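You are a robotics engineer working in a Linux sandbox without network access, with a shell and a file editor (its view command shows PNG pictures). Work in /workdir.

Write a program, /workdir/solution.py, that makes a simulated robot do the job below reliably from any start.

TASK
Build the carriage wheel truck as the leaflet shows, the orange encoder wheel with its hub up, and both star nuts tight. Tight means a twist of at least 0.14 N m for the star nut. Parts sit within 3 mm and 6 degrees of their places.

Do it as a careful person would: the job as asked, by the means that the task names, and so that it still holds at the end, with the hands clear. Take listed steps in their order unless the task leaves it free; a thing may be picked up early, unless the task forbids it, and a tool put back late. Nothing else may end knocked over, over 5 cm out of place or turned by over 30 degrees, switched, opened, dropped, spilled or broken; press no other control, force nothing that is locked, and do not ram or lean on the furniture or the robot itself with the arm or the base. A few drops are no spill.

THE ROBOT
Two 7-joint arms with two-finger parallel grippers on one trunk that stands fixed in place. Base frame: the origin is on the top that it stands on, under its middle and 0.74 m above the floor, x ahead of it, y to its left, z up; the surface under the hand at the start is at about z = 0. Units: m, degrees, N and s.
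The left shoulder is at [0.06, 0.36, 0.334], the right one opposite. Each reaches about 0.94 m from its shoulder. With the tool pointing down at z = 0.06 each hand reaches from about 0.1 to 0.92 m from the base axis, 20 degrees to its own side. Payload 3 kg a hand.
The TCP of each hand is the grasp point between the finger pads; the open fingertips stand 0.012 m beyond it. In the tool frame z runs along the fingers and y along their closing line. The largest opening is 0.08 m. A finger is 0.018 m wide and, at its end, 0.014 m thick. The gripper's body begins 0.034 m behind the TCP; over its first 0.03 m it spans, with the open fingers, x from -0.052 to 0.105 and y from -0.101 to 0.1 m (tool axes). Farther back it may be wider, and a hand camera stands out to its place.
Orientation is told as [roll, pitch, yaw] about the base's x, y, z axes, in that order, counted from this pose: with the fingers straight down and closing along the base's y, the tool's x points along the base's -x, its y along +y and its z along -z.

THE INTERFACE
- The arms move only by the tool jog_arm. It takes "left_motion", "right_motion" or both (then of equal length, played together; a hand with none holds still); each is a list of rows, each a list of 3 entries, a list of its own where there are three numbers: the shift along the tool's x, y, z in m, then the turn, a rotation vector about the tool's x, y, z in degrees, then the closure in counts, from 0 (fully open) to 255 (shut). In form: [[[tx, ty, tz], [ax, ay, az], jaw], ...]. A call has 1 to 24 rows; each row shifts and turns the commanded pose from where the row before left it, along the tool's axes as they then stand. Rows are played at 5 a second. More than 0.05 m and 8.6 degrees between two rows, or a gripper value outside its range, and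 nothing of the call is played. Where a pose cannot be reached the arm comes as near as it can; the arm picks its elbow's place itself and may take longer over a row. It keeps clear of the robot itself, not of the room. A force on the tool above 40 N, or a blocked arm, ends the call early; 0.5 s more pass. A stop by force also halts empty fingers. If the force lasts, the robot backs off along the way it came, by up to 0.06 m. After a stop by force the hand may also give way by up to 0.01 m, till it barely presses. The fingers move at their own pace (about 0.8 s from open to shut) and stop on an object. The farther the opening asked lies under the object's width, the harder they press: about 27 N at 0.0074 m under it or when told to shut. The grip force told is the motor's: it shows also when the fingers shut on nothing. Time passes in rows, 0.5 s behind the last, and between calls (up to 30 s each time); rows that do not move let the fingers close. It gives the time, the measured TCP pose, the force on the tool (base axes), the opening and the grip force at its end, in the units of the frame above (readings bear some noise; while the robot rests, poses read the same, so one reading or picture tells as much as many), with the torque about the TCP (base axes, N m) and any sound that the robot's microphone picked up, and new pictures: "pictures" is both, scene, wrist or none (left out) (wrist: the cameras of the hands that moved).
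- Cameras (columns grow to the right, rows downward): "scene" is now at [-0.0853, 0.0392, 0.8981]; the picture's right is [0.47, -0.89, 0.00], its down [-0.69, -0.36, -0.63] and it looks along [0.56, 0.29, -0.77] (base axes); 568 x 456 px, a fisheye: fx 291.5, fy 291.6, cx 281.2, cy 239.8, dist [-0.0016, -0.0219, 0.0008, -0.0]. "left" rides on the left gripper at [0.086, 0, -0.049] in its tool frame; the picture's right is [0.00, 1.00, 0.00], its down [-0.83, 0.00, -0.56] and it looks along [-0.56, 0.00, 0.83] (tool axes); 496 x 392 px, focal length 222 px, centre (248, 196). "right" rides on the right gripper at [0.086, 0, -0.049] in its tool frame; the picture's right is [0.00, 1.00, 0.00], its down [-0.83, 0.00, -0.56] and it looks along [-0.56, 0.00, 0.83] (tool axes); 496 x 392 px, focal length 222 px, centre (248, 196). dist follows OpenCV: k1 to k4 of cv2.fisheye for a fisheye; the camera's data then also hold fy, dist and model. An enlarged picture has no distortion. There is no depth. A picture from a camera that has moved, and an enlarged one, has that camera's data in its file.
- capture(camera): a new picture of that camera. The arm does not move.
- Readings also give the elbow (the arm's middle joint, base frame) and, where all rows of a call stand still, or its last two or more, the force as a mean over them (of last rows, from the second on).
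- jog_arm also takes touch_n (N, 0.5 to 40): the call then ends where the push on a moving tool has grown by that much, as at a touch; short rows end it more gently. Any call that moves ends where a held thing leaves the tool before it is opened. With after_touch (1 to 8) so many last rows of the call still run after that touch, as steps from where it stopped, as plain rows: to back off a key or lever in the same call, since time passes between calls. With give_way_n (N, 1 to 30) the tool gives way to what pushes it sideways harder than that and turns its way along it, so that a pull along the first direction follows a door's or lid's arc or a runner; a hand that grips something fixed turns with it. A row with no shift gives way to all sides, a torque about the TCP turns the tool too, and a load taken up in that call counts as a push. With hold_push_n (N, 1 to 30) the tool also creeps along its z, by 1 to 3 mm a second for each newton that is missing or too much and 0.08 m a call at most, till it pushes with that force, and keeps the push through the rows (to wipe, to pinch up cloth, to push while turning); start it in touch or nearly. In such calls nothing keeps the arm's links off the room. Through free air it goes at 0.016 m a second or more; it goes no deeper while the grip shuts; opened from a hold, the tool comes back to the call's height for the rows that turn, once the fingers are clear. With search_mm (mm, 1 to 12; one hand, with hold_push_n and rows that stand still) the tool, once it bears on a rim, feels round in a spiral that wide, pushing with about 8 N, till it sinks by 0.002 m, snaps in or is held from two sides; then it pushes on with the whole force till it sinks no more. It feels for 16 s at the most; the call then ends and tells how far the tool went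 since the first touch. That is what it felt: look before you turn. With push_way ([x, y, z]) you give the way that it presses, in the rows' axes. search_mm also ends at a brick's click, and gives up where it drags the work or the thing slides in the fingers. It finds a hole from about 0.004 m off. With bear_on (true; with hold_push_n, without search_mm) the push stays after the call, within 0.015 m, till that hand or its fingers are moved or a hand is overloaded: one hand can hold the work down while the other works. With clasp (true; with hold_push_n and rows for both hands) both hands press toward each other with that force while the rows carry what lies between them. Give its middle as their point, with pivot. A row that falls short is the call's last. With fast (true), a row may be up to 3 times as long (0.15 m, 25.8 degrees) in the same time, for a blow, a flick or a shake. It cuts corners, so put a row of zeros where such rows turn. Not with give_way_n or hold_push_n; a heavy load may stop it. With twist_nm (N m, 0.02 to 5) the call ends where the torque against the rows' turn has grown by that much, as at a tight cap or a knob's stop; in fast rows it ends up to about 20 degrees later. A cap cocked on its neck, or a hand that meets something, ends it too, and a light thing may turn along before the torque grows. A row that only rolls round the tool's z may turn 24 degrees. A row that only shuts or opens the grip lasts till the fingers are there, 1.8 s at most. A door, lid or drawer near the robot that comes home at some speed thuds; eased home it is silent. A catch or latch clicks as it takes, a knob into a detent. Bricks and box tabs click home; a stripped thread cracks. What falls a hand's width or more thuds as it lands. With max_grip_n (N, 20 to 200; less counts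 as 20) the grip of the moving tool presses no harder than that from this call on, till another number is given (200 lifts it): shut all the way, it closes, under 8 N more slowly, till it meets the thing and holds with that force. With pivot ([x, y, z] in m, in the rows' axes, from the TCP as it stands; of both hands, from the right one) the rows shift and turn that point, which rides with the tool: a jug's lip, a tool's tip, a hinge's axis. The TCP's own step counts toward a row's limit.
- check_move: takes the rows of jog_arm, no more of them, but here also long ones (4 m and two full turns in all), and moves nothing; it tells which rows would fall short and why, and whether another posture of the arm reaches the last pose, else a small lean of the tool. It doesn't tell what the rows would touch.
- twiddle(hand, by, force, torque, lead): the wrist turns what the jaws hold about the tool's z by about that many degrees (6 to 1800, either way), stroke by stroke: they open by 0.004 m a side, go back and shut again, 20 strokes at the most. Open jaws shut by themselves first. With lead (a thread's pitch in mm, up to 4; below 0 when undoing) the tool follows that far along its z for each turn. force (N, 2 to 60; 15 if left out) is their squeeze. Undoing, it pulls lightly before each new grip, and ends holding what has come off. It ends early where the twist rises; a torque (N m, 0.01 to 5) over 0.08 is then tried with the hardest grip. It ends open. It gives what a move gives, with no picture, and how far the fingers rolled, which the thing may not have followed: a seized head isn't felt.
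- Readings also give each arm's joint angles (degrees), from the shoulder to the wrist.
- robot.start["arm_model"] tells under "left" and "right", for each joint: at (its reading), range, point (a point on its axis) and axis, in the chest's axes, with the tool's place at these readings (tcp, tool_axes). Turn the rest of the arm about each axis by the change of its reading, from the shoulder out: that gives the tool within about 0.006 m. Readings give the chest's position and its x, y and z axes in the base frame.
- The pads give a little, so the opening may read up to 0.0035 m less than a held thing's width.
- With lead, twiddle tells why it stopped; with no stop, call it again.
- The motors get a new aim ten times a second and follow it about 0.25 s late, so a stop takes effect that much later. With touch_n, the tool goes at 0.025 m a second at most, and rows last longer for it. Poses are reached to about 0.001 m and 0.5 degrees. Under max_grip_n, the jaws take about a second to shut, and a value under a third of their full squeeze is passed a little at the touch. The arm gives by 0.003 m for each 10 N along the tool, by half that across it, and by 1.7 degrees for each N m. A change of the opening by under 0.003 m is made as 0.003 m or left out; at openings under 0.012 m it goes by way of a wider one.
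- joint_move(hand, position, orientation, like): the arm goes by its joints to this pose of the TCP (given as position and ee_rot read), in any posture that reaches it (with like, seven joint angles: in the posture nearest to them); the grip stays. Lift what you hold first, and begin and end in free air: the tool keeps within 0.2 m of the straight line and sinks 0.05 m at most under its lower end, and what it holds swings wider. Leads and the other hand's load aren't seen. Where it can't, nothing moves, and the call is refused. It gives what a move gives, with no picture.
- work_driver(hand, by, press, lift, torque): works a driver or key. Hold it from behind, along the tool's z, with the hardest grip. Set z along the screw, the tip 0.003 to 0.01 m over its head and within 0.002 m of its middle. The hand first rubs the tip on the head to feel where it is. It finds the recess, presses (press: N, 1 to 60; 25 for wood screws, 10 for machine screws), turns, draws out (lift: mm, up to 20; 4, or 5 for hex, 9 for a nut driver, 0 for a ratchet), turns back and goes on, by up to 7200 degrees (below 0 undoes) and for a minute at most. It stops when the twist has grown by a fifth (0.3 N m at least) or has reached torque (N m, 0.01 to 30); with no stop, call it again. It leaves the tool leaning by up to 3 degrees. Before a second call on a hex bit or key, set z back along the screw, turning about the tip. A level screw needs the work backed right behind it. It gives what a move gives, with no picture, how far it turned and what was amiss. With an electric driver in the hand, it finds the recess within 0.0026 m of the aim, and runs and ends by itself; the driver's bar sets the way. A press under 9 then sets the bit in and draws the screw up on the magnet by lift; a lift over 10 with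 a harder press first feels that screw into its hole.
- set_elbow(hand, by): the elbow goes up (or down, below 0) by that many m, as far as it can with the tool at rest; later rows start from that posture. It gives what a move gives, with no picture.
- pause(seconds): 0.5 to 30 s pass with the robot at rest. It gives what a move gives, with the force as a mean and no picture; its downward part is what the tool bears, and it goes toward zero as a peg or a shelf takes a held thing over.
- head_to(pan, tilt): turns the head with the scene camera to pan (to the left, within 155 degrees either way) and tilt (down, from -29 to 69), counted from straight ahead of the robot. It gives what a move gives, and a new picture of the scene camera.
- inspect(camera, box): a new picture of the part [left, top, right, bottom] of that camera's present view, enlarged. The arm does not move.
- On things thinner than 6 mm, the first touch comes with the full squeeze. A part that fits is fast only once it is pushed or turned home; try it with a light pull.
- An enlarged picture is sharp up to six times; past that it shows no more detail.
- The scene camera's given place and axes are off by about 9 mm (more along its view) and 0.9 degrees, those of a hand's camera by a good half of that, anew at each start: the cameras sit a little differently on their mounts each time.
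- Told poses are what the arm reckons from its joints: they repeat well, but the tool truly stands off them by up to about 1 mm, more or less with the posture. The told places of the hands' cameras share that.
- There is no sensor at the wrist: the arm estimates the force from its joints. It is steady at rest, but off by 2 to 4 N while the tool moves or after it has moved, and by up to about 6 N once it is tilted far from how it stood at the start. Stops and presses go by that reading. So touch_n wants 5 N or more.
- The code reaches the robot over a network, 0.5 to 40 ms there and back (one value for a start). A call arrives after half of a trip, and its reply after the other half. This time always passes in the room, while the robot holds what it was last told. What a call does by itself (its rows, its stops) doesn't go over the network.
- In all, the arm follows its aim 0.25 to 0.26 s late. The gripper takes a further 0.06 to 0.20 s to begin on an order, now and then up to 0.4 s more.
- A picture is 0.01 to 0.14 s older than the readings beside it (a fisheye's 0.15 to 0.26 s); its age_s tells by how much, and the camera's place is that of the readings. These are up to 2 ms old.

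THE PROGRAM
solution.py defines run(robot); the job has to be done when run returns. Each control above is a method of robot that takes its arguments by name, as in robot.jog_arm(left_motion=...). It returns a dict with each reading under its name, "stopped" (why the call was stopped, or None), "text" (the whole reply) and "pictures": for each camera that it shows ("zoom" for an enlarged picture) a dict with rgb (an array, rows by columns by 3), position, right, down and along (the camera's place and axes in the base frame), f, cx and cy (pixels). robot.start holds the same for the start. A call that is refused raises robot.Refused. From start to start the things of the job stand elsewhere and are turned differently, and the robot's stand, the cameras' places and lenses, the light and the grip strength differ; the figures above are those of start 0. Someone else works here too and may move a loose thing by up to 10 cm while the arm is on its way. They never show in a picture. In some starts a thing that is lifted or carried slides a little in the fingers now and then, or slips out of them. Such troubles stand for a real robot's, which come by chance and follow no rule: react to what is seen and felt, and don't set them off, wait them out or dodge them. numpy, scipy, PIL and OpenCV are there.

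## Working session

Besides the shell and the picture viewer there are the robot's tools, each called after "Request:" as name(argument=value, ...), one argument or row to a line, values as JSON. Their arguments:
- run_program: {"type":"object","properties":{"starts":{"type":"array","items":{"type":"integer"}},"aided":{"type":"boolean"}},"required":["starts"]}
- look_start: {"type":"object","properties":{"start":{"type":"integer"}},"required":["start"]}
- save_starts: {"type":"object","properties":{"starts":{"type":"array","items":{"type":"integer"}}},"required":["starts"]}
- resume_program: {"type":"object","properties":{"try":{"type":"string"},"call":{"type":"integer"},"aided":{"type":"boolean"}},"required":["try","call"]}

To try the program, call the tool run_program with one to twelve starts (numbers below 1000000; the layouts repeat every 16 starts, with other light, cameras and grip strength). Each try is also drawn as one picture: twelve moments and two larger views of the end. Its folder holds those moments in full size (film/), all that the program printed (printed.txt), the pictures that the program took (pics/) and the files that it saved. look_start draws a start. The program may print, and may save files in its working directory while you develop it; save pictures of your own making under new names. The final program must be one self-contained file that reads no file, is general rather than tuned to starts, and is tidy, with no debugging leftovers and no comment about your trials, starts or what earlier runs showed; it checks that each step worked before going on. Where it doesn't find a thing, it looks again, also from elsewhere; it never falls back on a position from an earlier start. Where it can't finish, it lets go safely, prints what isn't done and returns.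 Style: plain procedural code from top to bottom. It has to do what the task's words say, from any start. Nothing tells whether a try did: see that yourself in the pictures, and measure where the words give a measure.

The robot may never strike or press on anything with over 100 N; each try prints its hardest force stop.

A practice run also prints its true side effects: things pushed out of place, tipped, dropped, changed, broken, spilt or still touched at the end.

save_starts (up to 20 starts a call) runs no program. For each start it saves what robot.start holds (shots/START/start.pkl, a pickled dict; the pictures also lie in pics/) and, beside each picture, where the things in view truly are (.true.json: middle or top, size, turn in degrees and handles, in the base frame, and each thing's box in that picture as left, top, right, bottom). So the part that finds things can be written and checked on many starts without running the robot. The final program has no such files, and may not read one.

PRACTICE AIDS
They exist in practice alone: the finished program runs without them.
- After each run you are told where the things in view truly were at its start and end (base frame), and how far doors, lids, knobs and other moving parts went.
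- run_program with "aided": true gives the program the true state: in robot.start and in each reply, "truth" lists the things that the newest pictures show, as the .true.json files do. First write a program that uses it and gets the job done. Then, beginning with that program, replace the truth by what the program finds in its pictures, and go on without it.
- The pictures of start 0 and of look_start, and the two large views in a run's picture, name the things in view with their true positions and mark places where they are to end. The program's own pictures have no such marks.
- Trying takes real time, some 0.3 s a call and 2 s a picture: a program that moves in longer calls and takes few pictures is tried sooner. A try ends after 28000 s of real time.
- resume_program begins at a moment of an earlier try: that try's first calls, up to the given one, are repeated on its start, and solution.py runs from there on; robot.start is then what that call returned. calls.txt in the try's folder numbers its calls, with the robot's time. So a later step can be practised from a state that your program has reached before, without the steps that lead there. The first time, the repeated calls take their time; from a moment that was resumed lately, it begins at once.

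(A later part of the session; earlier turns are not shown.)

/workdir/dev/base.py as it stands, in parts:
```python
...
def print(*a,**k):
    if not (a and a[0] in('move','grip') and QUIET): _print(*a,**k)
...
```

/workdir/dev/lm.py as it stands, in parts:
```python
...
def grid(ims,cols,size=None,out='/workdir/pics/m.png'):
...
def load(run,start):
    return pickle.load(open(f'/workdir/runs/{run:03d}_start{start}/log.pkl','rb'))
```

```bash
cd /workdir/dev; cat x_arm.py e5.py lm.py ortho0.py; python3 -c "
import json
L=json.load(open('layouts.json'))
print(type(L), list(L)[:3] if isinstance(L,dict) else len(L))
print(json.dumps(L['0'] if isinstance(L,dict) else L[0])[:2500])
"
```

```text
import pickle,time
np.set_printoptions(suppress=True,precision=2,linewidth=200)
MOUNT_PLACE=np.array([0.086,0,-0.049]);_t=np.radians(34.25)
MOUNT_AXES=np.array([[0,-np.cos(_t),-np.sin(_t)],[1,0,0],[0,-np.sin(_t),np.cos(_t)]])
ARM={h:dict(jaw=0,yaw=0,mount=(MOUNT_PLACE,MOUNT_AXES)) for h in ('left','right')}
LOG=[];T=[0]
def note(r):
    for h,a in ARM.items():
        if h+'_position' in r:
            a['place']=np.array(r[h+'_position']);a['axes']=Rotation.from_euler('xyz',r[h+'_ee_rot'],degrees=True).as_matrix()@TOOL_DOWN
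            a['opening']=r[h+'_width'];a['force']=np.array(r[h+'_force']);a['M']=np.array(r[h+'_moment']);a['g']=r[h+'_finger_force'];a['q']=r[h+'_joint angles']
    T[0]=r.get('time_s',T[0])
    return r
def extra(r):
    return [l for l in r['text'].split('\n') if not l.startswith(('left_','right_','chest','head pan','time_s'))]
def rows_to(p0,Ra,p1,Rb,jaw,step=0.04,tn=7.5):
    rv=turn_vector(Ra.T@Rb);d=np.array(p1)-p0
    n=int(max(1,np.ceil(np.linalg.norm(d)/step),np.ceil(np.linalg.norm(rv)/tn)))
    return [[((Ra@turn(rv*i/n)).T@d/n).tolist(),(rv/n).tolist(),int(jaw)] for i in range(n)]
def move(robot,h,p,R=None,step=0.04,say='',**kw):
    a=ARM[h];R=a['axes'] if R is None else R
    rows=rows_to(a['place'],a['axes'],p,R,a['jaw'],step)
    for i in range(0,len(rows),24):
        r=note(robot.jog_arm(**{h+'_motion':rows[i:i+24]},**kw))
        if r['stopped']: break
    if say or r['stopped']: print(say,'at',a['place']*1000,'err',(a['place']-p)*1000,turn_vector(a['axes']@R.T),'F',a['force'],'w',a['opening'],T[0],extra(r))
    return r
def grip(robot,h,w,**kw):
    a=ARM[h];a['jaw']=int(round(255*(1-w/0.08)))
    r=note(robot.jog_arm(**{h+'_motion':[[[0,0,0],[0,0,0],a['jaw']]]},**kw))
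    if w==0: print('grip',a['opening'],a['g'],a['place']*1000,a['force'],extra(r))
def as_view(pic,h,tag):
    a=ARM[h]
    v=dict(rgb=pic['rgb'],f=pic['f'],cx=pic['cx'],cy=pic['cy'],place=a['place']+a['axes']@a['mount'][0],axes=a['axes']@a['mount'][1],tool=(a['place'],a['axes'],a['opening']))
    LOG.append(dict(v,tag=tag,h=h));return v
def wide(robot,h,tag=''): return as_view(robot.capture(camera=h)['pictures'][h],h,tag)
def close(robot,h,pts,margin=8,tag=''):
    a=ARM[h];v=dict(f=221.9,cx=248,cy=196,place=a['place']+a['axes']@a['mount'][0],axes=a['axes']@a['mount'][1])
    uv=project(v,pts);size=np.array([496,392]);lo=(uv.min(0)-margin).clip(0,size);hi=(uv.max(0)+margin).clip(0,size)
    half=size/2*np.clip(((hi-lo)/size).max(),1/6,1);c=np.clip((lo+hi)/2,half,size-half)
    return as_view(robot.inspect(camera=h,box=[int(round(b)) for b in (*(c-half),*(c+half))])['pictures']['zoom'],h,tag)
def calibrate(robot,h):
    a=ARM[h];P,R=a['place'],a['axes']
    def pads(sides): return np.vstack([box_corners(.0095,.006,-.007,.012)+[0,s*(a['opening']/2+.005),0] for s in sides])@a['axes'].T+a['place']
    def sight(v): 
        v=dict(v,place=MOUNT_PLACE,axes=MOUNT_AXES);del v['tool'];return v,pad_model(a['opening'])
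    def setm(p,ax): a['mount']=(ax.T@(MOUNT_PLACE-p),ax.T@MOUNT_AXES)
    s=sight(close(robot,h,pads((-1,1)),45,'pads'))
    p,ax=slide_onto_edges(*s,[(-MOUNT_PLACE*k,np.eye(3)) for k in np.arange(-.22,.23,.02)],60)
    p,ax,sh=fit_pose([s],p,ax,[.005]*3+[.6]*3,(8,5,3));setm(p,ax)
    S=[sight(close(robot,h,pads((sd,)),6,'pads')) for sd in (-1,1)]
    p,ax,sh2=fit_pose(S,p,np.eye(3),[.005]*3+[.6]*3,(15,8,4,3));setm(p,ax)
    print('calib',h,sh,sh2,-p*1000,turn_vector(ax))
def see_plate(robot,h,p,ax):
    v=close(robot,h,box_corners(.12,.04,0,.012)@ax.T+p,10,'plate')
    p2,ax2,_=fit_pose([(v,lambda e:plate_model(e,True))],p,ax,[.01,.01,1e-5,1e-4,1e-4,3],(20,8))
    p2,ax2,sh=fit_pose([(v,plate_model)],at(p2,0.0008),ax2,[.005,.005,.0007,1e-4,1e-4,2],(6,3,3))
    print('plate',p2*1000,'%.2f %.2f'%(bearing(ax2[:,0]),sh));return p2,ax2
def run(robot):
    try: go(robot)
    finally: pickle.dump(LOG,open('log.pkl','wb'))
def go(robot):
    note(robot.start);h='right';a=ARM[h]
    move(robot,'left',[.5,.11,.4]);move(robot,'left',[.33,.7,.42],tool_axes(45))
    move(robot,h,[.36,-.2,.25],tool_axes(0));calibrate(robot,h)
    pp,pa=np.array([.27,-.023,0]),turn([0,0,-88])
    parts=[('spacer',(.428,-.195),-1),('spacer',(.335,-.259),1),('wheel',(.387,.122),-1),('wheel',(.154,.019),1),('spacer',(.441,.19),-1),('spacer',(.221,.237),1),('enc',(.398,-.259),0),('bar',(.412,-.064),0),('nut',(.357,-.42),1)]
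    level={-1:.012,1:.012,0:.024}
    for kind,xy,k in parts:
        print('==',kind,xy)
        D,H,lift,model={'spacer':(.018,.01,.002,spacer_model),'wheel':(.052,.018,.002,wheel_model),'enc':(.016,.025,.011,None),'bar':(.026,.01,.002,None),'nut':(.032,.016,.005,None)}[kind]
        yaw=103 if kind=='bar' else 90 if xy[0]<.2 else 0 if xy[1]<0 else 20 if xy[0]>.3 else 80
        R=tool_axes(yaw);p=at(xy,0.0008)
        move(robot,h,at(a['place'],.135));grip(robot,h,min(.08,D+.016))
        move(robot,h,at(xy,.135),R);move(robot,h,at(xy,.08),R)
        box=box_corners(*((.02,.1) if kind=='bar' else (max(D/2,.019 if kind=='enc' else 0),)*2),0,H)
        v=close(robot,h,box+p,8,'table '+kind)
        if model:
            p,_,sh=fit_pose([(v,model)],p,np.eye(3),[.003,.003,1e-6,1e-4,1e-4,1e-4],(25,12,5,3));print('part',p*1000,sh)
        g=at(p,.012+lift)
        move(robot,h,g+[0,0,.025],R);move(robot,h,g+[0,0,.025],R);close(robot,h,box+p,8,'low '+kind)
        move(robot,h,g,R,say='down',touch_n=8)
        grip(robot,h,0)
        held=(p-a['place'])@a['axes'];print('held',held*1000)
        close(robot,h,box+p,8,'gripped '+kind)
        move(robot,h,at(a['place'],.135),R,say='up')
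        yaw=92 if kind=='bar' else 2;R=tool_axes(yaw)
        stud=pp+pa[:,0]*.08*k
        move(robot,h,at(stud,.135),R)
        pp,pa=see_plate(robot,h,pp,pa);stud=pp+pa[:,0]*.08*k
        hp=a['place']+a['axes']@held
        v=close(robot,h,box+hp,8,'held '+kind)
        if model:
            q,qa,sh=fit_pose([(v,model)],hp,np.eye(3),[.002,.001,.002,1,3,1e-4],(25,12,5,3));print('in hand',(q-hp)*1000,turn_vector(qa),sh)
        if kind=='bar': R=tool_axes(bearing(pa[:,0])+180)
        tip=.059 if kind=='enc' else .076
        tg=lambda z: at(stud,z+stud[2])-R@held
        move(robot,h,tg(tip+.012),R,say='over');move(robot,h,tg(tip+.003),R,say='over2')
        close(robot,h,box+at(stud,tip),20,'over '+kind)
        if kind=='nut': break
        z=max(.05 if kind=='bar' else level[k],.076-.034-held[2]+.003)
        move(robot,h,tg(z),R,say='in',touch_n=8)
        grip(robot,h,min(.08,D+.012));level[k]+=H
        move(robot,h,at(a['place'],.135),R);close(robot,h,box_corners(.03,.03,0.01,.07)+stud,8,'done '+kind)
    move(robot,h,tg(.065),R,say='nut down',touch_n=6)
    close(robot,h,box+at(stud,tip),20,'nut on')
    for i in range(4):
        r=note(robot.twiddle(hand=h,by=1800 if i else 720,force=15,torque=0.2,lead=1.25))
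        print('tw',a['place']*1000,r[h+'_ee_rot'],a['force'],a['M'],a['opening'],T[0],r['stopped'],extra(r))
        close(robot,h,box+at(stud,.065),20,'nut tw')
        if r['stopped']: break
    grip(robot,h,.06)
    move(robot,h,at(a['place'],.135));see_plate(robot,h,pp,pa)
    move(robot,h,[.33,-.2,.2],tool_axes(0));move(robot,'left',[.35,.25,.2],tool_axes(-90,-50));wide(robot,'left','hand')
    move(robot,h,[.33,-.1,.2],tool_axes(90));move(robot,'left',[.35,.15,.22],tool_axes(-90,-55));wide(robot,'left','hand')
    move(robot,h,[.33,-.1,.2],tool_axes(0));wide(robot,'left','hand')
import sys,glob,pickle,numpy as np,cv2
def grid(ims,cols,size=None,out='/workdir/pics/m.png'):
    size=size or 496
    hh=int(size*392/496)
    rows=(len(ims)+cols-1)//cols
    G=np.zeros((hh*rows,size*cols,3),np.uint8)
    for i,a in enumerate(ims):
        s=min(size/a.shape[1],hh/a.shape[0]); a=cv2.resize(a,None,fx=s,fy=s,interpolation=cv2.INTER_AREA)
        G[hh*(i//cols):,size*(i%cols):][:a.shape[0],:a.shape[1]]=a
    cv2.imwrite(out,G[...,::-1])
def load(run,start):
    return pickle.load(open(f'/workdir/runs/{run:03d}_start{start}/log.pkl','rb'))
import pickle,glob,numpy as np,cv2,json
exec(open('/workdir/dev/base.py').read())
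def ortho(pics,x0=-0.1,x1=0.7,y0=-0.62,y1=0.62,res=0.001,z=0.008):
    xs=np.arange(x1,x0,-res);ys=np.arange(y1,y0,-res)
    X,Y=np.meshgrid(xs,ys,indexing='ij');P=np.stack([X,Y,X*0+z],-1)
    out=np.zeros(X.shape+(3,),np.uint8)
    for p in pics:
        uv=proj(p,P).astype(np.float32)-0.5
        H,W=p['rgb'].shape[:2]
        m=(uv[...,0]>=0)&(uv[...,0]<=W-1)&(uv[...,1]>=0)&(uv[...,1]<=H-1)
        out[m]=cv2.remap(p['rgb'],uv[...,0],uv[...,1],cv2.INTER_LINEAR)[m]
    return out
ALL={};ims=[]
for s in range(16):
    d=glob.glob(f'/workdir/runs/00[67]_start{s}')[0]
    L=pickle.load(open(d+'/log.pkl','rb'))
    T={}
    for l in L:
        for t in l['truth']: T[(t['name'],tuple(t['centre']))]=t
    for c in ('scene','left','right'):
        for t in json.load(open(f'/workdir/shots/{s}/pics/000_{c}.true.json'))['things']: T[(t['name'],tuple(t['centre']))]=t
    ALL[s]=list(T.values())
    print(s,[t['centre'][:2] for t in T.values() if 'spacer' in t['name']], L[1]['pic']['f'])
    ims.append(cv2.resize(ortho([l['pic'] for l in L[1:]]),(620,400),interpolation=cv2.INTER_AREA))
json.dump(ALL,open('/workdir/dev/layouts.json','w'))
for k in range(2):
    cv2.imwrite(f'/workdir/pics/o{k}.png',np.vstack([np.hstack(ims[k*8+i*2:k*8+i*2+2]) for i in range(4)])[...,::-1])
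<class 'dict'> ['0', '1', '2']
[{"name": "truck plate", "centre": [0.318, 0.087, 0.038], "size": [0.24, 0.08, 0.076], "yaw": -88.0, "tilt": 0, "foot_top_z": [0.0, 0.076]}, {"name": "grooved wheel", "centre": [0.435, 0.226, 0.009], "size": [0.052, 0.052, 0.018], "yaw": 141.0, "tilt": 0, "foot_top_z": [0.0, 0.018]}, {"name": "brass spacer", "centre": [0.501, -0.175, 0.005], "size": [0.018, 0.018, 0.01], "yaw": -76.0, "tilt": 0, "foot_top_z": [0.0, 0.01], "box": [273, 41, 289, 59]}, {"name": "grooved wheel", "centre": [0.3, -0.136, 0.009], "size": [0.052, 0.052, 0.018], "yaw": -40.0, "tilt": 0, "foot_top_z": [0.0, 0.018]}, {"name": "encoder wheel", "centre": [0.282, -0.368, 0.013], "size": [0.037, 0.037, 0.025], "yaw": 124.0, "tilt": 0, "foot_top_z": [0.0, 0.025]}, {"name": "keeper bar", "centre": [0.446, -0.015, 0.005], "size": [0.196, 0.026, 0.01], "yaw": 113.0, "tilt": 0, "foot_top_z": [0.0, 0.01], "box": [339, 0, 440, 44]}, {"name": "star nut", "centre": [0.193, 0.124, 0.008], "size": [0.032, 0.032, 0.016], "yaw": 74.0, "tilt": 0, "foot_top_z": [0.0, 0.016]}, {"name": "star nut", "centre": [0.139, 0.008, 0.008], "size": [0.032, 0.032, 0.016], "yaw": -166.0, "tilt": 0, "foot_top_z": [0.0, 0.016]}, {"name": "brass spacer", "centre": [0.145, 0.07, 0.005], "size": [0.018, 0.018, 0.01], "yaw": 78.0, "tilt": 0, "foot_top_z": [0.0, 0.01]}, {"name": "brass spacer", "centre": [0.306, 0.465, 0.005], "size": [0.018, 0.018, 0.01], "yaw": -144.0, "tilt": 0, "foot_top_z": [0.0, 0.01]}, {"name": "brass spacer", "centre": [0.42, -0.176, 0.005], "size": [0.018, 0.018, 0.01], "yaw": 131.0, "tilt": 0, "foot_top_z": [0.0, 0.01]}, {"name": "leaflet", "centre": [0.619, 0.202, 0.133], "size": [0.42, 0.193, 0.265], "yaw": -89.0, "tilt": 0, "foot_top_z": [0.0, 0.265], "box": [366, 71, 496, 255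]}]
```

View /workdir/pics/o0.png

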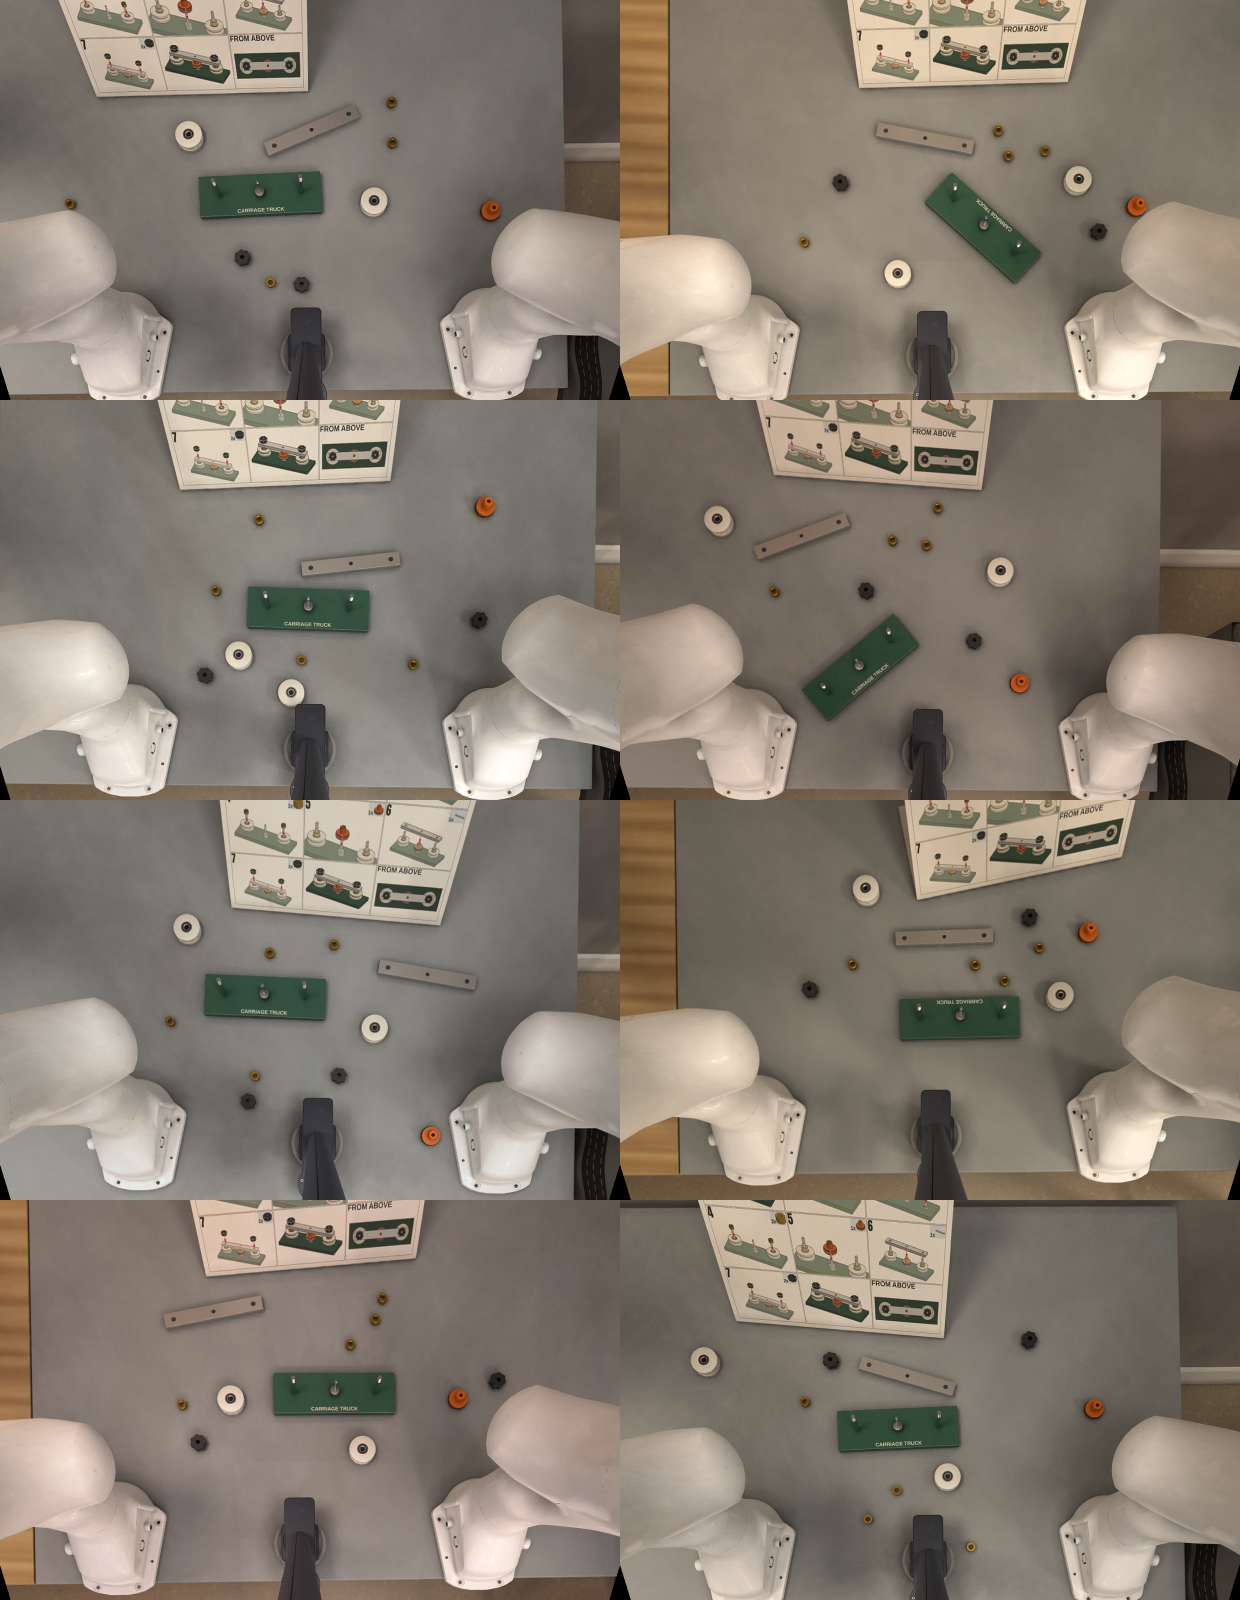

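View /workdir/pics/o1.png

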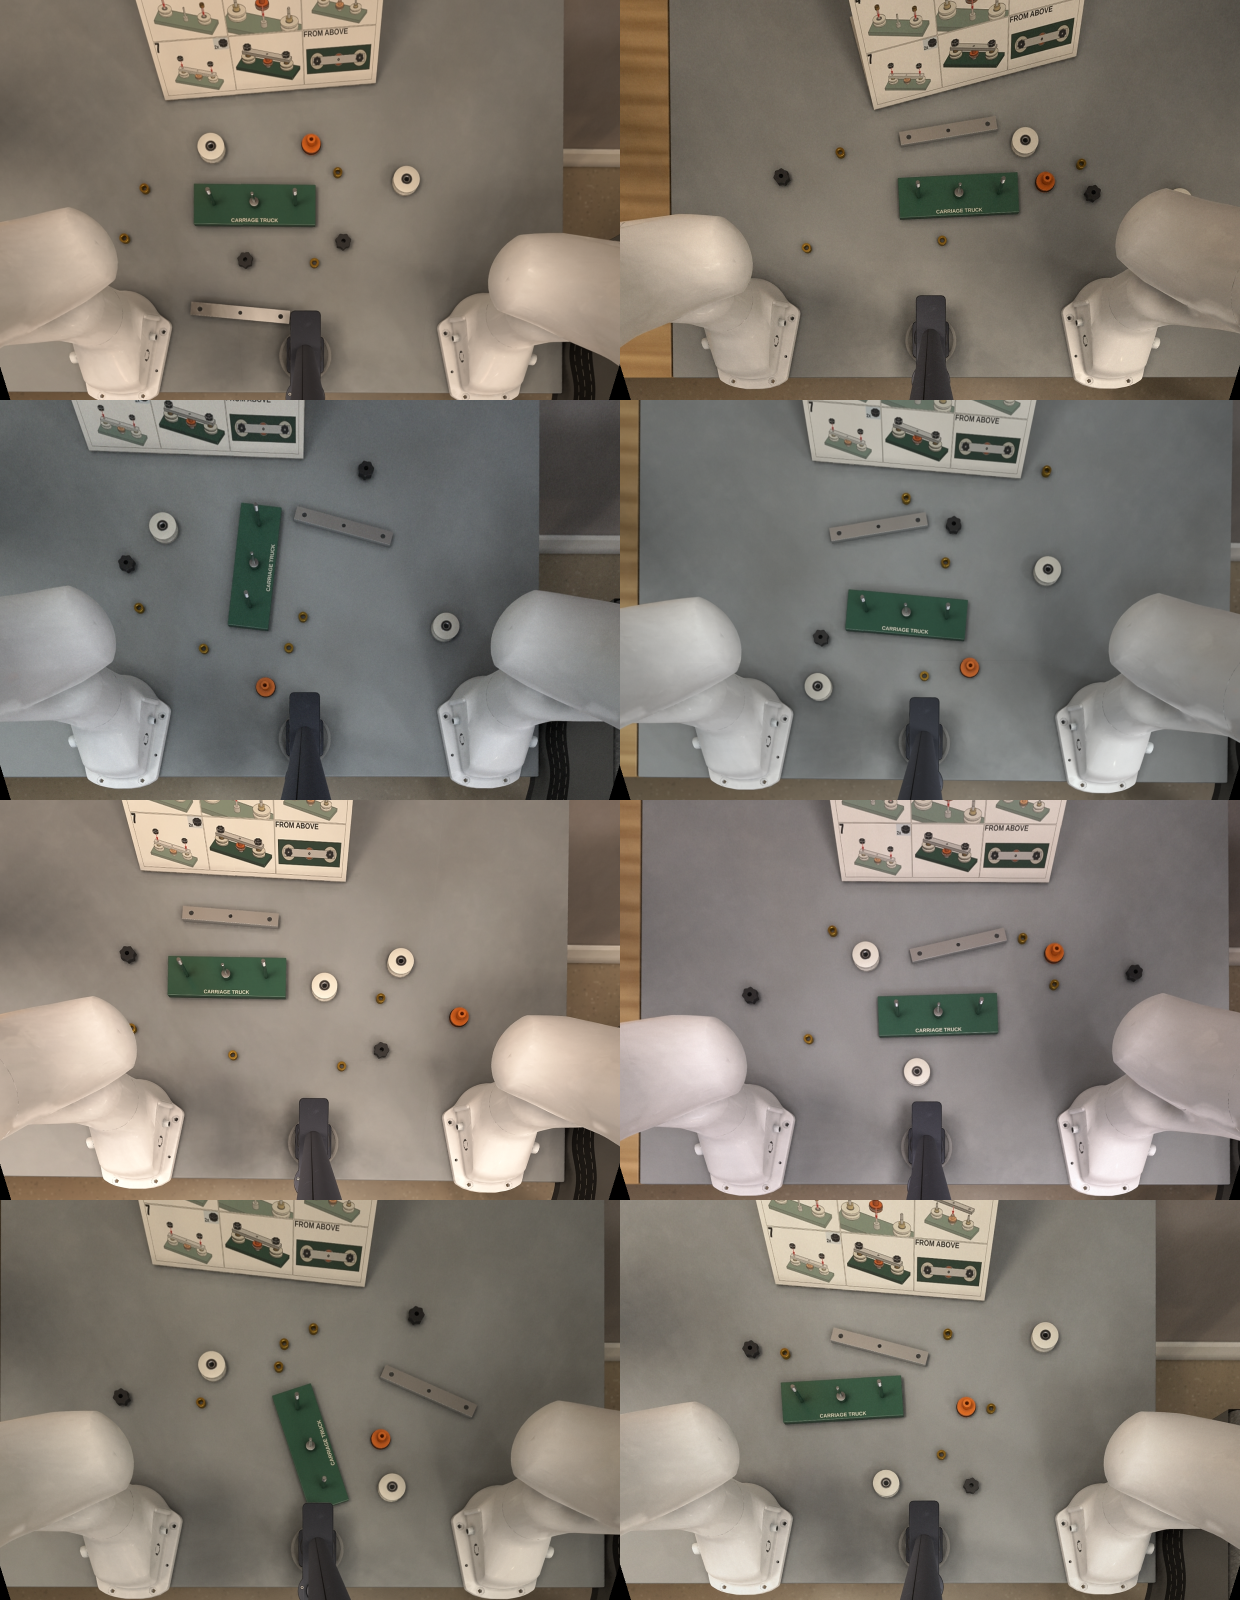

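```bash
cd /workdir/dev; python3 -c "
import json
L=json.load(open('layouts.json'))
for s in L:
    print(s, ' | '.join('%s %.3f,%.3f%s'%(t['name'].split()[-1][:3] if 'enc' not in t['name'] else 'ENC',t['centre'][0],t['centre'][1],(' y%d'%t['yaw']) if t['name'] in('truck plate','keeper bar','leaflet') else '') for t in sorted(L[s],key=lambda t:t['name'])))
"; cat /workdir/runs/010_start13/printed.txt | cut -c1-400
```

```text
0 spa 0.501,-0.175 | spa 0.145,0.070 | spa 0.306,0.465 | spa 0.420,-0.176 | ENC 0.282,-0.368 | whe 0.435,0.226 | whe 0.300,-0.136 | bar 0.446,-0.015 y113 | lea 0.619,0.202 y-89 | nut 0.193,0.124 | nut 0.139,0.008 | pla 0.318,0.087 y-88
1 spa 0.405,-0.156 | spa 0.456,-0.137 | spa 0.415,-0.230 | spa 0.235,0.254 | ENC 0.301,-0.412 | bar 0.420,0.850 | whe 0.168,0.067 | whe 0.352,-0.293 | bar 0.441,0.010 y-101 | lea 0.647,-0.066 y-89 | nut 0.352,0.180 | nut 0.250,-0.334 | pla 0.259,-0.104 y47
2 spa 0.175,-0.205 | spa 0.318,0.191 | spa 0.181,0.019 | spa 0.460,0.106 | ENC 0.491,-0.345 | whe 0.188,0.142 | whe 0.115,0.038 | bar 0.373,-0.078 y97 | lea 0.626,0.059 y-87 | nut 0.148,0.209 | nut 0.264,-0.334 | pla 0.281,0.006 y-91
3 spa 0.433,0.075 | spa 0.326,0.312 | spa 0.423,0.006 | spa 0.499,-0.016 | ENC 0.147,-0.185 | whe 0.464,0.422 | whe 0.369,-0.143 | bar 0.438,0.257 y-69 | lea 0.646,0.099 y-93 | nut 0.329,0.126 | nut 0.230,-0.092 | pla 0.175,0.137 y-50
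4 spa 0.384,0.099 | spa 0.402,-0.030 | spa 0.139,0.126 | spa 0.246,0.298 | ENC 0.021,-0.228 | whe 0.428,0.263 | whe 0.233,-0.112 | bar 0.342,-0.217 y-99 | lea 0.555,-0.040 y-94 | nut 0.086,0.138 | nut 0.139,-0.042 | pla 0.294,0.107 y-92
5 spa 0.315,-0.141 | spa 0.381,-0.211 | spa 0.352,0.167 | spa 0.348,-0.082 | ENC 0.409,-0.309 | bar 0.420,0.850 | whe 0.497,0.137 | whe 0.281,-0.250 | bar 0.404,-0.019 y-89 | lea 0.615,-0.153 y-79 | nut 0.300,0.252 | nut 0.440,-0.191 | pla 0.239,-0.049 y91
6 spa 0.449,-0.157 | spa 0.491,-0.171 | spa 0.281,0.230 | spa 0.399,-0.106 | ENC 0.290,-0.320 | bar 0.420,0.850 | whe 0.288,0.133 | whe 0.188,-0.126 | bar 0.463,0.165 y101 | lea 0.649,-0.022 y-85 | nut 0.204,0.198 | nut 0.324,-0.399 | pla 0.300,-0.072 y-90
7 spa 0.325,0.244 | spa 0.144,0.061 | spa 0.029,-0.086 | spa 0.087,0.119 | ENC 0.305,-0.339 | whe 0.405,0.440 | whe 0.169,-0.041 | bar 0.374,0.037 y73 | lea 0.568,0.163 y-95 | nut 0.406,0.190 | nut 0.445,-0.210 | pla 0.267,0.057 y-88
8 spa 0.368,-0.063 | spa 0.188,-0.018 | spa 0.233,0.358 | spa 0.332,0.319 | ENC 0.424,-0.010 | whe 0.412,0.187 | whe 0.352,-0.199 | bar 0.088,0.129 y-95 | lea 0.624,0.080 y-84 | nut 0.191,0.119 | nut 0.229,-0.074 | pla 0.300,0.101 y-90
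9 spa 0.191,0.250 | spa 0.205,-0.023 | spa 0.358,-0.303 | spa 0.382,0.182 | ENC 0.322,-0.231 | bar 0.420,0.850 | whe 0.400,-0.189 | whe 0.279,-0.496 | bar 0.423,-0.036 y-81 | lea 0.614,-0.065 y-75 | nut 0.331,0.298 | nut 0.297,-0.325 | pla 0.293,-0.056 y-87
10 spa 0.182,0.199 | spa 0.245,0.003 | spa 0.184,0.031 | spa 0.261,0.325 | ENC 0.106,0.077 | whe 0.416,0.275 | whe 0.224,-0.278 | bar 0.423,-0.078 y75 | lea 0.660,0.209 y-92 | nut 0.346,0.347 | nut 0.532,-0.121 | pla 0.341,0.097 y-7
11 spa 0.366,-0.039 | spa 0.493,0.041 | spa 0.553,-0.241 | spa 0.138,0.001 | ENC 0.156,-0.090 | whe 0.113,0.213 | whe 0.350,-0.243 | bar 0.434,0.096 y100 | lea 0.648,0.014 y-94 | nut 0.211,0.208 | nut 0.439,-0.055 | pla 0.258,0.038 y-94
12 spa 0.182,0.166 | spa 0.162,-0.057 | spa 0.301,-0.135 | spa 0.234,0.373 | ENC 0.265,-0.296 | whe 0.321,-0.020 | whe 0.373,-0.174 | bar 0.464,0.173 y-94 | lea 0.645,0.145 y-92 | nut 0.382,0.381 | nut 0.194,-0.137 | pla 0.339,0.179 y-90
13 spa 0.441,0.190 | spa 0.428,-0.195 | spa 0.335,-0.259 | spa 0.221,0.237 | ENC 0.398,-0.259 | whe 0.387,0.122 | whe 0.154,0.019 | bar 0.412,-0.064 y-77 | lea 0.640,-0.038 y-90 | nut 0.307,0.352 | nut 0.357,-0.420 | pla 0.270,-0.023 y-88
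14 spa 0.438,0.007 | spa 0.363,0.075 | spa 0.292,0.228 | spa 0.408,0.065 | ENC 0.220,-0.125 | whe 0.362,0.205 | whe 0.124,-0.146 | bar 0.315,-0.219 y-114 | lea 0.639,0.105 y-96 | nut 0.300,0.382 | nut 0.462,-0.194 | pla 0.201,0.013 y18
15 spa 0.389,0.278 | spa 0.429,-0.047 | spa 0.187,-0.034 | spa 0.280,-0.135 | ENC 0.283,-0.084 | whe 0.128,0.076 | whe 0.421,-0.241 | bar 0.403,0.089 y-104 | lea 0.609,0.081 y-94 | nut 0.395,0.345 | nut 0.124,-0.094 | pla 0.295,0.163 y-86
calib right 1.0 0.9875 [-1.52  0.92 -1.28] [-0.26 -0.03  0.41]
== spacer (0.428, -0.195)
part [ 427.73 -194.77    0.8 ] 0.8875
down at [ 427.6 -195.6   14.1] err [-0.13 -0.83  0.1 ] [ 0.3  0.3 -0.3] F [ 0.7 -0.2 -1.3] w 0.0337 14.8 ["right joints allow a turn about the tool's z of: [140.0, -280.0]"]
grip 0.0 22.1 [ 427.6 -195.6   14.1] [ 0.9 -0.2 -1.2] ["right joints allow a turn about the tool's z of: [140.0, -280.0]"]
held [-0.19  0.76 13.3 ]
up at [ 427.1 -194.8  135.5] err [-0.5  0.8  0.5] [-0.1 -0.1  0.3] F [ 0.4 -0.6 -1.2] w 0.0 17.3 ["right joints allow a turn about the tool's z of: [90.0, -230.0]"]
plate [269.6  -23.33   0.03] -88.03 0.94
in hand [0. 0. 0.] [0. 0. 0.] 0.0
over at [266.9  54.9 101.5] err [ 0.21 -0.96  0.17] [0.1 0.1 0.2] F [ 0.2 -0.3 -0.7] w 0.0 20.2 ["right joints allow a turn about the tool's z of: [50.0, -320.0]"]
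over2 at [266.8  56.   91.2] err [ 0.11  0.14 -1.13] [0.1 0.1 0.2] F [ 1.3 -1.4  0.4] w 0.0 20.9 ["right joints allow a turn about the tool's z of: [50.0, -320.0]"]
in at [266.7  55.9  87.8] err [ 0.01  0.04 42.77] [0.1 0.1 0.2] F [ 1.6 -0.7  0.5] w 0.0 22.0 ["right joints allow a turn about the tool's z of: [50.0, -320.0]", "stopped in row 1 (right hand): the force on the tool changed by as much as was asked; the commanded pose now lies on the row's line, as far along as the tool got"]
== spacer (0.335, -0.259)
part [ 333.11 -258.73    0.8 ] 1.0
down at [ 332.9 -258.5   13.1] err [-0.21  0.23 -0.9 ] [-0.2 -0.1 -0.3] F [ 0.1 -0.9  0. ] w 0.034 34.8 ["right joints allow a turn about the tool's z of: [160.0, -160.0]"]
grip 0.0161 29.2 [ 333.  -258.5   13.1] [ 1.  -0.5  0.1] ["right joints allow a turn about the tool's z of: [160.0, -160.0]"]
held [-0.2  -0.19 12.3 ]
up at [ 332.  -259.2  135.2] err [-1.  -0.7  0.2] [ 0.  -0.2  0.1] F [-0.2 -0.5 -1.2] w 0.0161 38.0 ["right joints allow a turn about the tool's z of: [140.0, -200.0]"]
plate [270.05 -24.05   0.99] -88.02 0.92
in hand [0.12 0.19 0.42] [ 0.43 -3.24  0.  ] 1.0
over at [ 272.5 -103.6  101.8] err [-0.1   0.22  0.51] [0.2  0.11 0.3 ] F [ 0.  -1.   1.8] w 0.0161 40.4 ["right joints allow a turn about the tool's z of: [120.0, -240.0]"]
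over2 at [ 273.8 -103.2   92.3] err [1.2  0.62 0.01] [-0.4  -0.01 -0.2 ] F [-0.6 -1.2  0.5] w 0.0161 41.1 ["right joints allow a turn about the tool's z of: [120.0, -250.0]"]
in at [ 273.1 -103.4   87.5] err [ 0.5   0.42 41.51] [-0.4   0.09 -0.2 ] F [-0.2 -1.3  0.7] w 0.0161 42.2 ["right joints allow a turn about the tool's z of: [120.0, -250.0]", "stopped in row 1 (right hand): the force on the tool changed by as much as was asked; the commanded pose now lies on the row's line, as far along as the tool got"]
== wheel (0.387, 0.122)
part [387.49 120.8    0.8 ] 0.68
down at [387.5 121.2  13.9] err [ 0.01  0.4  -0.1 ] [-0.03  0.09 -0.1 ] F [ 0.9 -1.7 -0.9] w 0.0681 52.0 ["right joints allow a turn about the tool's z of: [0.0, -230.0]"]
grip 0.0506 28.1 [387.5 121.1  13.8] [ 1.  -1.8 -0.9] ["right joints allow a turn about the tool's z of: [0.0, -230.0]"]
held [ 0.09 -0.28 13.  ]
up at [387.7 120.1 134.8] err [ 0.2 -1.  -0.2] [-0.03  0.09 -0.1 ] F [ 0.4 -1.9 -1.1] w 0.0506 55.0 ["right joints allow a turn about the tool's z of: [60.0, -230.0]"]
plate [267.78 -24.01   0.76] -88.73 0.94
in hand [-0.54  0.25 -0.68] [ 0.1  -0.44  0.  ] 0.34375
over at [266.2  56.7 101.4] err [ 0.12  0.44 -0.36] [-0.3   0.09  0.1 ] F [ 0.6 -1.8 -0.1] w 0.0506 57.2 ["right joints allow a turn about the tool's z of: [20.0, -260.0]"]
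over2 at [266.4  55.7  92.9] err [ 0.32 -0.56  0.14] [0.2  0.11 0.1 ] F [-1.2 -1.8  0.1] w 0.0506 58.0 ["right joints allow a turn about the tool's z of: [20.0, -260.0]"]
in at [266.2  56.2  45.8] err [ 0.12 -0.06  0.04] [0.2  0.11 0.2 ] F [ 0.  -1.7  1.7] w 0.0506 60.4 ["right joints allow a turn about the tool's z of: [0.0, -250.0]"]
== wheel (0.154, 0.019)
part [154.59  17.92   0.8 ] 0.73
down at [155.   18.6  14.1] err [0.41 0.68 0.1 ] [ 0.1 -0.4 -0.2] F [ 1.2 -0.5 -0.1] w 0.0686 71.0 ["right joints allow a turn about the tool's z of: [10.0, -100.0]"]
grip 0.0506 28.8 [155.2  18.5  14. ] [ 1.2 -0.4 -0.2] ["right joints allow a turn about the tool's z of: [10.0, -100.0]"]
held [ 0.6   0.71 13.19]
up at [155.9  17.9 134.9] err [ 0.7 -0.6 -0.1] [-0.1  0.2  0.3] F [ 0.2 -0.6 -0.6] w 0.0506 73.8 ["right joints allow a turn about the tool's z of: [80.0, -190.0]"]
plate [270.01 -23.28   0.66] -87.76 0.79
in hand [-0.06 -0.45 -1.08] [ 0.23 -0.31  0.  ] 0.3402061855670103
over at [ 273.4 -103.1  101.1] err [-0.36  0.8  -0.76] [ 0.2   0.01 -0.4 ] F [-0.3 -1.   0.8] w 0.0506 77.6 ["right joints allow a turn about the tool's z of: [120.0, -250.0]"]
over2 at [ 273.3 -104.4   93.4] err [-0.46 -0.5   0.54] [0.2  0.01 0.1 ] F [ 0.1 -1.2  1.1] w 0.0506 78.3 ["right joints allow a turn about the tool's z of: [120.0, -250.0]"]
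in at [ 274.  -103.2   56.9] err [ 0.24  0.7  11.24] [ 0.2  -0.09  0.1 ] F [ 0.7 -1.9 -0.1] w 0.05 80.6 ["right joints allow a turn about the tool's z of: [120.0, -240.0]", "stopped in row 2 (right hand): the force on the tool changed by as much as was asked; the commanded pose now lies on the row's line, as far along as the tool got"]
== spacer (0.441, 0.19)
part [441.05 189.43   0.8 ] 0.8875
down at [441.7 189.3  13.7] err [ 0.65 -0.13 -0.3 ] [0.09 0.03 0.2 ] F [ 0.9 -2.8  2.7] w 0.034 90.9 ["right joints allow a turn about the tool's z of: [110.0, -230.0]"]
grip 0.0161 29.2 [441.4 189.6  13.6] [ 2.  -0.8 -0.1] ["right joints allow a turn about the tool's z of: [110.0, -230.0]"]
held [ 0.35  0.05 12.8 ]
up at [441.3 188.9 135.3] err [-0.1 -0.7  0.3] [ 0.22 -0.03 -0.3 ] F [-0.9  0.2  0. ] w 0.0161 93.5 ["right joints allow a turn about the tool's z of: [110.0, -230.0]"]
plate [270.37 -23.29   0.79] -87.90 0.72
in hand [-1.16 -0.12  0.6 ] [ 0.06 -2.68  0.  ] 1.0
over at [268.3  55.8 100.5] err [ 0.52 -0.82 -1.09] [-0.1 -0.1 -0.3] F [ 0.1 -0.7  0.4] w 0.0161 97.5 ["right joints allow a turn about the tool's z of: [100.0, -260.0]"]
over2 at [267.3  56.7  92.2] err [-0.48  0.08 -0.39] [-0.11  0.4   0.2 ] F [ 0.5 -0.7  0.1] w 0.0161 98.2 ["right joints allow a turn about the tool's z of: [100.0, -260.0]"]
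in at [267.9  56.4  54.2] err [ 0.12 -0.22  0.61] [-0.1 -0.1  0.3] F [ 0.4 -1.7  1.7] w 0.0161 100.3 ["right joints allow a turn about the tool's z of: [90.0, -250.0]"]
== spacer (0.221, 0.237)
part [221.54 236.78   0.8 ] 1.0
down at [227.2 213.3 135.3] err [  5.66 -23.48 121.3 ] [  0.07  -0.12 -10.4 ] F [ 2.1 -2.1  1.1] w 0.0341 110.8 ['right hand out of reach, approached as far as the arm can: row 1 (row 1: the arm would meet the other arm; short by 0.031 m and 3.0 degrees)', "right joints allow a turn about the tool's z of: [0.0, -200.0]"]
grip 0.0 22.2 [227.2 213.3 135.3] [ 2.  -2.   1.2] ["right joints allow a turn about the tool's z of: [0.0, -200.0]"]
held [-19.82  13.69 134.51]
up at [227.6 213.2 135.1] err [ 0.4 -0.1  0.1] [-0.03 -0.2   0.2 ] F [ 0.1 -1.9 -0.1] w 0.0 112.9 ["right joints allow a turn about the tool's z of: [0.0, -190.0]"]
plate [268.68 -22.58   0.95] -87.83 0.72
in hand [0. 0. 0.] [0. 0. 0.] 0.0
over at [ 252.  -117.4  224.1] err [-0.38 -0.5   0.64] [ 0.1 -0.1  0. ] F [-0.5  0.3 -0.8] w 0.0 117.5 ["right joints allow a turn about the tool's z of: [60.0, -310.0]"]
over2 at [ 252.4 -116.5  213.7] err [ 0.02  0.4  -0.76] [0.  0.  0.1] F [ 0.2 -0.8  0.9] w 0.0 118.2 ["right joints allow a turn about the tool's z of: [60.0, -310.0]"]
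in at [ 252.5 -116.5  176. ] err [0.12 0.4  0.54] [-0.11  0.4  -0.2 ] F [ 0.2 -0.2 -0.4] w 0.0 120.3 ["right joints allow a turn about the tool's z of: [60.0, -180.0]"]
== enc (0.398, -0.259)
down at [ 397.2 -258.7   23.1] err [-0.8  0.3  0.1] [0.  0.  0.3] F [0.5 0.4 0.5] w 0.033 132.2 ["right joints allow a turn about the tool's z of: [150.0, -280.0]", "stopped in row 1 (right hand): the force on the tool changed by as much as was asked; the commanded pose now lies on the row's line, as far along as the tool got"]
grip 0.0152 28.9 [ 397.2 -258.7   23.1] [0.3 0.  0.6] ["right joints allow a turn about the tool's z of: [150.0, -280.0]"]
held [-0.8 -0.3 22.3]
up at [ 397.2 -259.5  135.4] err [ 0.  -0.8  0.4] [-0.1 -0.1 -0.2] F [ 0.2  0.5 -1.2] w 0.0152 135.2 ["right joints allow a turn about the tool's z of: [90.0, -270.0]"]
plate [269.72 -24.01  -0.26] -87.81 0.69
over at [269.3 -23.1  93.6] err [0.39 0.64 0.56] [-0.1 -0.  -0. ] F [-0.3 -1.3  0.2] w 0.0152 138.9 ["right joints allow a turn about the tool's z of: [110.0, -260.0]"]
over2 at [267.8 -23.5  83.2] err [-1.11  0.24 -0.84] [ 0.4   0.01 -0.  ] F [ 0.4 -1.4  0.1] w 0.0152 140.3 ["right joints allow a turn about the tool's z of: [110.0, -260.0]"]
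in at [268.2 -23.2  82.3] err [-0.71  0.54 36.26] [ 0.4   0.01 -0.  ] F [ 0.2 -0.2  0.1] w 0.0152 141.3 ["right joints allow a turn about the tool's z of: [110.0, -260.0]", "stopped in row 1 (right hand): the force on the tool changed by as much as was asked; the commanded pose now lies on the row's line, as far along as the tool got"]
== bar (0.412, -0.064)
down at [411.6 -64.6  14.3] err [-0.4 -0.6  0.3] [-0.07  0.29 -0.4 ] F [-0.3 -0.6  0.6] w 0.0422 152.2 ["right joints allow a turn about the tool's z of: [230.0, -120.0]"]
grip 0.0259 28.4 [411.6 -64.5  14.5] [ 0.6 -1.   2.6] ["right joints allow a turn about the tool's z of: [230.0, -120.0]"]
held [-0.4  -0.55 13.7 ]
up at [410.5 -65.  134.4] err [-1.1 -0.5 -0.6] [ 0.17 -0.27  0.1 ] F [ 0.9 -1.5 -0.6] w 0.0259 154.6 ["right joints allow a turn about the tool's z of: [220.0, -140.0]"]
plate [269.72 -24.01   0.8 ] -87.81 0.00
over at [269.5 -24.8 102.1] err [ 0.31 -0.37 -0.4 ] [0.   0.   0.01] F [ 2.8 -1.  -0.5] w 0.0259 157.1 ["right joints allow a turn about the tool's z of: [200.0, -170.0]"]
over2 at [269.9 -24.2  93.6] err [0.71 0.23 0.1 ] [ 0.    0.   -0.09] F [ 0.4 -1.  -0.6] w 0.0259 157.8 ["right joints allow a turn about the tool's z of: [200.0, -170.0]"]
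in at [269.2 -23.8  64.9] err [0.01 0.63 0.4 ] [ 0.    0.   -0.09] F [ 1.  -2.1  1. ] w 0.0259 159.8 ["right joints allow a turn about the tool's z of: [200.0, -160.0]", "stopped in row 1 (right hand): the force on the tool changed by as much as was asked; the commanded pose now lies on the row's line, as far along as the tool got"]
== nut (0.357, -0.42)
down at [ 321.6 -260.1  134.7] err [-35.4 159.9 117.7] [-0.13 -0.26 37.6 ] F [-0.5 -0.6 -0.2] w 0.0479 168.8 ["right hand out of reach, approached as far as the arm can: row 1 (row 1: the arm would meet the robot's body; short by 0.034 m and 6.0 degrees)", "right joints allow a turn about the tool's z of: [100.0, 0.0]"]
grip 0.0 21.7 [ 321.6 -260.1  134.7] [-0.5 -0.5 -0.2] ["right joints allow a turn about the tool's z of: [100.0, 0.0]"]
held [  69.98 -147.82  134.17]
up at [ 321.8 -260.4  135. ] err [ 0.2 -0.3  0. ] [-0.1  0.2 -0.1] F [-0.2 -1.5  0.4] w 0.0 172.0 ["right joints allow a turn about the tool's z of: [60.0, 0.0]"]
plate [268.49 -22.82   0.98] -87.70 0.31
over at [336.8  47.9 223.7] err [0.32 0.48 0.55] [-0.11  0.2   0.1 ] F [ 0.3 -2.1 -0.3] w 0.0 175.0 ["right joints allow a turn about the tool's z of: [60.0, -300.0]"]
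over2 at [336.9  46.1 213.8] err [ 0.42 -1.32 -0.35] [ 0.11 -0.4   0.1 ] F [ 0.5 -1.   0.9] w 0.0 175.8 ["right joints allow a turn about the tool's z of: [60.0, -260.0]"]
nut down at [336.4  47.5 200.2] err [-0.08  0.08  0.05] [ 0.1  0.1 -0. ] F [-0.1  0.   2.3] w 0.0 176.8 ["right joints allow a turn about the tool's z of: [100.0, -260.0]"]
tw [336.3  47.7 200.3] [0.2, 0.1, 2.0] [ 0.3 -0.3  2.4] [0.07 0.14 0.03] 0.0 178.9 the jaws are shut, and hold nothing ['fingers rolled: 0.0', 'strokes: 0', 'stopped: the jaws are shut, and hold nothing']
plate [269.86 -23.17   1.  ] -87.97 0.85
```

```bash
cd /workdir/runs/010_start13; ls; tail -42 calls.txt | cut -c1-200; cd /workdir/dev; python3 -c "
from lm import *
L=load(10,13)
for i,l in enumerate(L): print(i,l['tag'],end='; ')
grid([L[i]['rgb'] for i in (47,48,49,50,51,52,53,54,55,56,57,58)],4,380)
"
```

```text
calls.txt
film
film.png
log.pkl
pics
printed.txt
solution.py
174 156.0 s inspect
175 156.1 s inspect
176 157.1 s jog_arm
177 157.8 s jog_arm
178 157.8 s inspect
179 159.8 s jog_arm
180 160.9 s jog_arm
181 162.2 s jog_arm
182 162.2 s inspect
183 162.9 s jog_arm
184 163.8 s jog_arm
185 166.0 s jog_arm
186 166.7 s jog_arm
187 166.7 s inspect
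188 167.4 s jog_arm
189 168.1 s jog_arm
190 168.1 s inspect
191 168.8 s jog_arm
192 170.1 s jog_arm
193 170.2 s inspect
194 172.0 s jog_arm
195 173.5 s jog_arm
196 173.5 s inspect
197 173.5 s inspect
198 175.0 s jog_arm
199 175.8 s jog_arm
200 175.8 s inspect
201 176.8 s jog_arm
202 176.8 s inspect
203 178.9 s twiddle
204 178.9 s inspect
205 180.2 s jog_arm
206 181.1 s jog_arm
207 181.1 s inspect
208 183.1 s jog_arm
209 189.1 s jog_arm
210 189.1 s capture
211 192.0 s jog_arm
212 193.1 s jog_arm
213 193.1 s capture
214 196.1 s jog_arm
215 196.1 s capture
0 pads; 1 pads; 2 pads; 3 table spacer; 4 low spacer; 5 gripped spacer; 6 plate; 7 held spacer; 8 over spacer; 9 done spacer; 10 table spacer; 11 low spacer; 12 gripped spacer; 13 plate; 14 held spacer; 15 over spacer; 16 done spacer; 17 table wheel; 18 low wheel; 19 gripped wheel; 20 plate; 21 held wheel; 22 over wheel; 23 done wheel; 24 table wheel; 25 low wheel; 26 gripped wheel; 27 plate; 28 held wheel; 29 over wheel; 30 done wheel; 31 table spacer; 32 low spacer; 33 gripped spacer; 34 plate; 35 held spacer; 36 over spacer; 37 done spacer; 38 table spacer; 39 low spacer; 40 gripped spacer; 41 plate; 42 held spacer; 43 over spacer; 44 done spacer; 45 table enc; 46 low enc; 47 gripped enc; 48 plate; 49 held enc; 50 over enc; 51 done enc; 52 table bar; 53 low bar; 54 gripped bar; 55 plate; 56 held bar; 57 over bar; 58 done bar; 59 table nut; 60 low nut; 61 gripped nut; 62 plate; 63 held nut; 64 over nut; 65 nut on; 66 nut tw; 67 plate; 68 hand; 69 hand; 70 hand; 
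```

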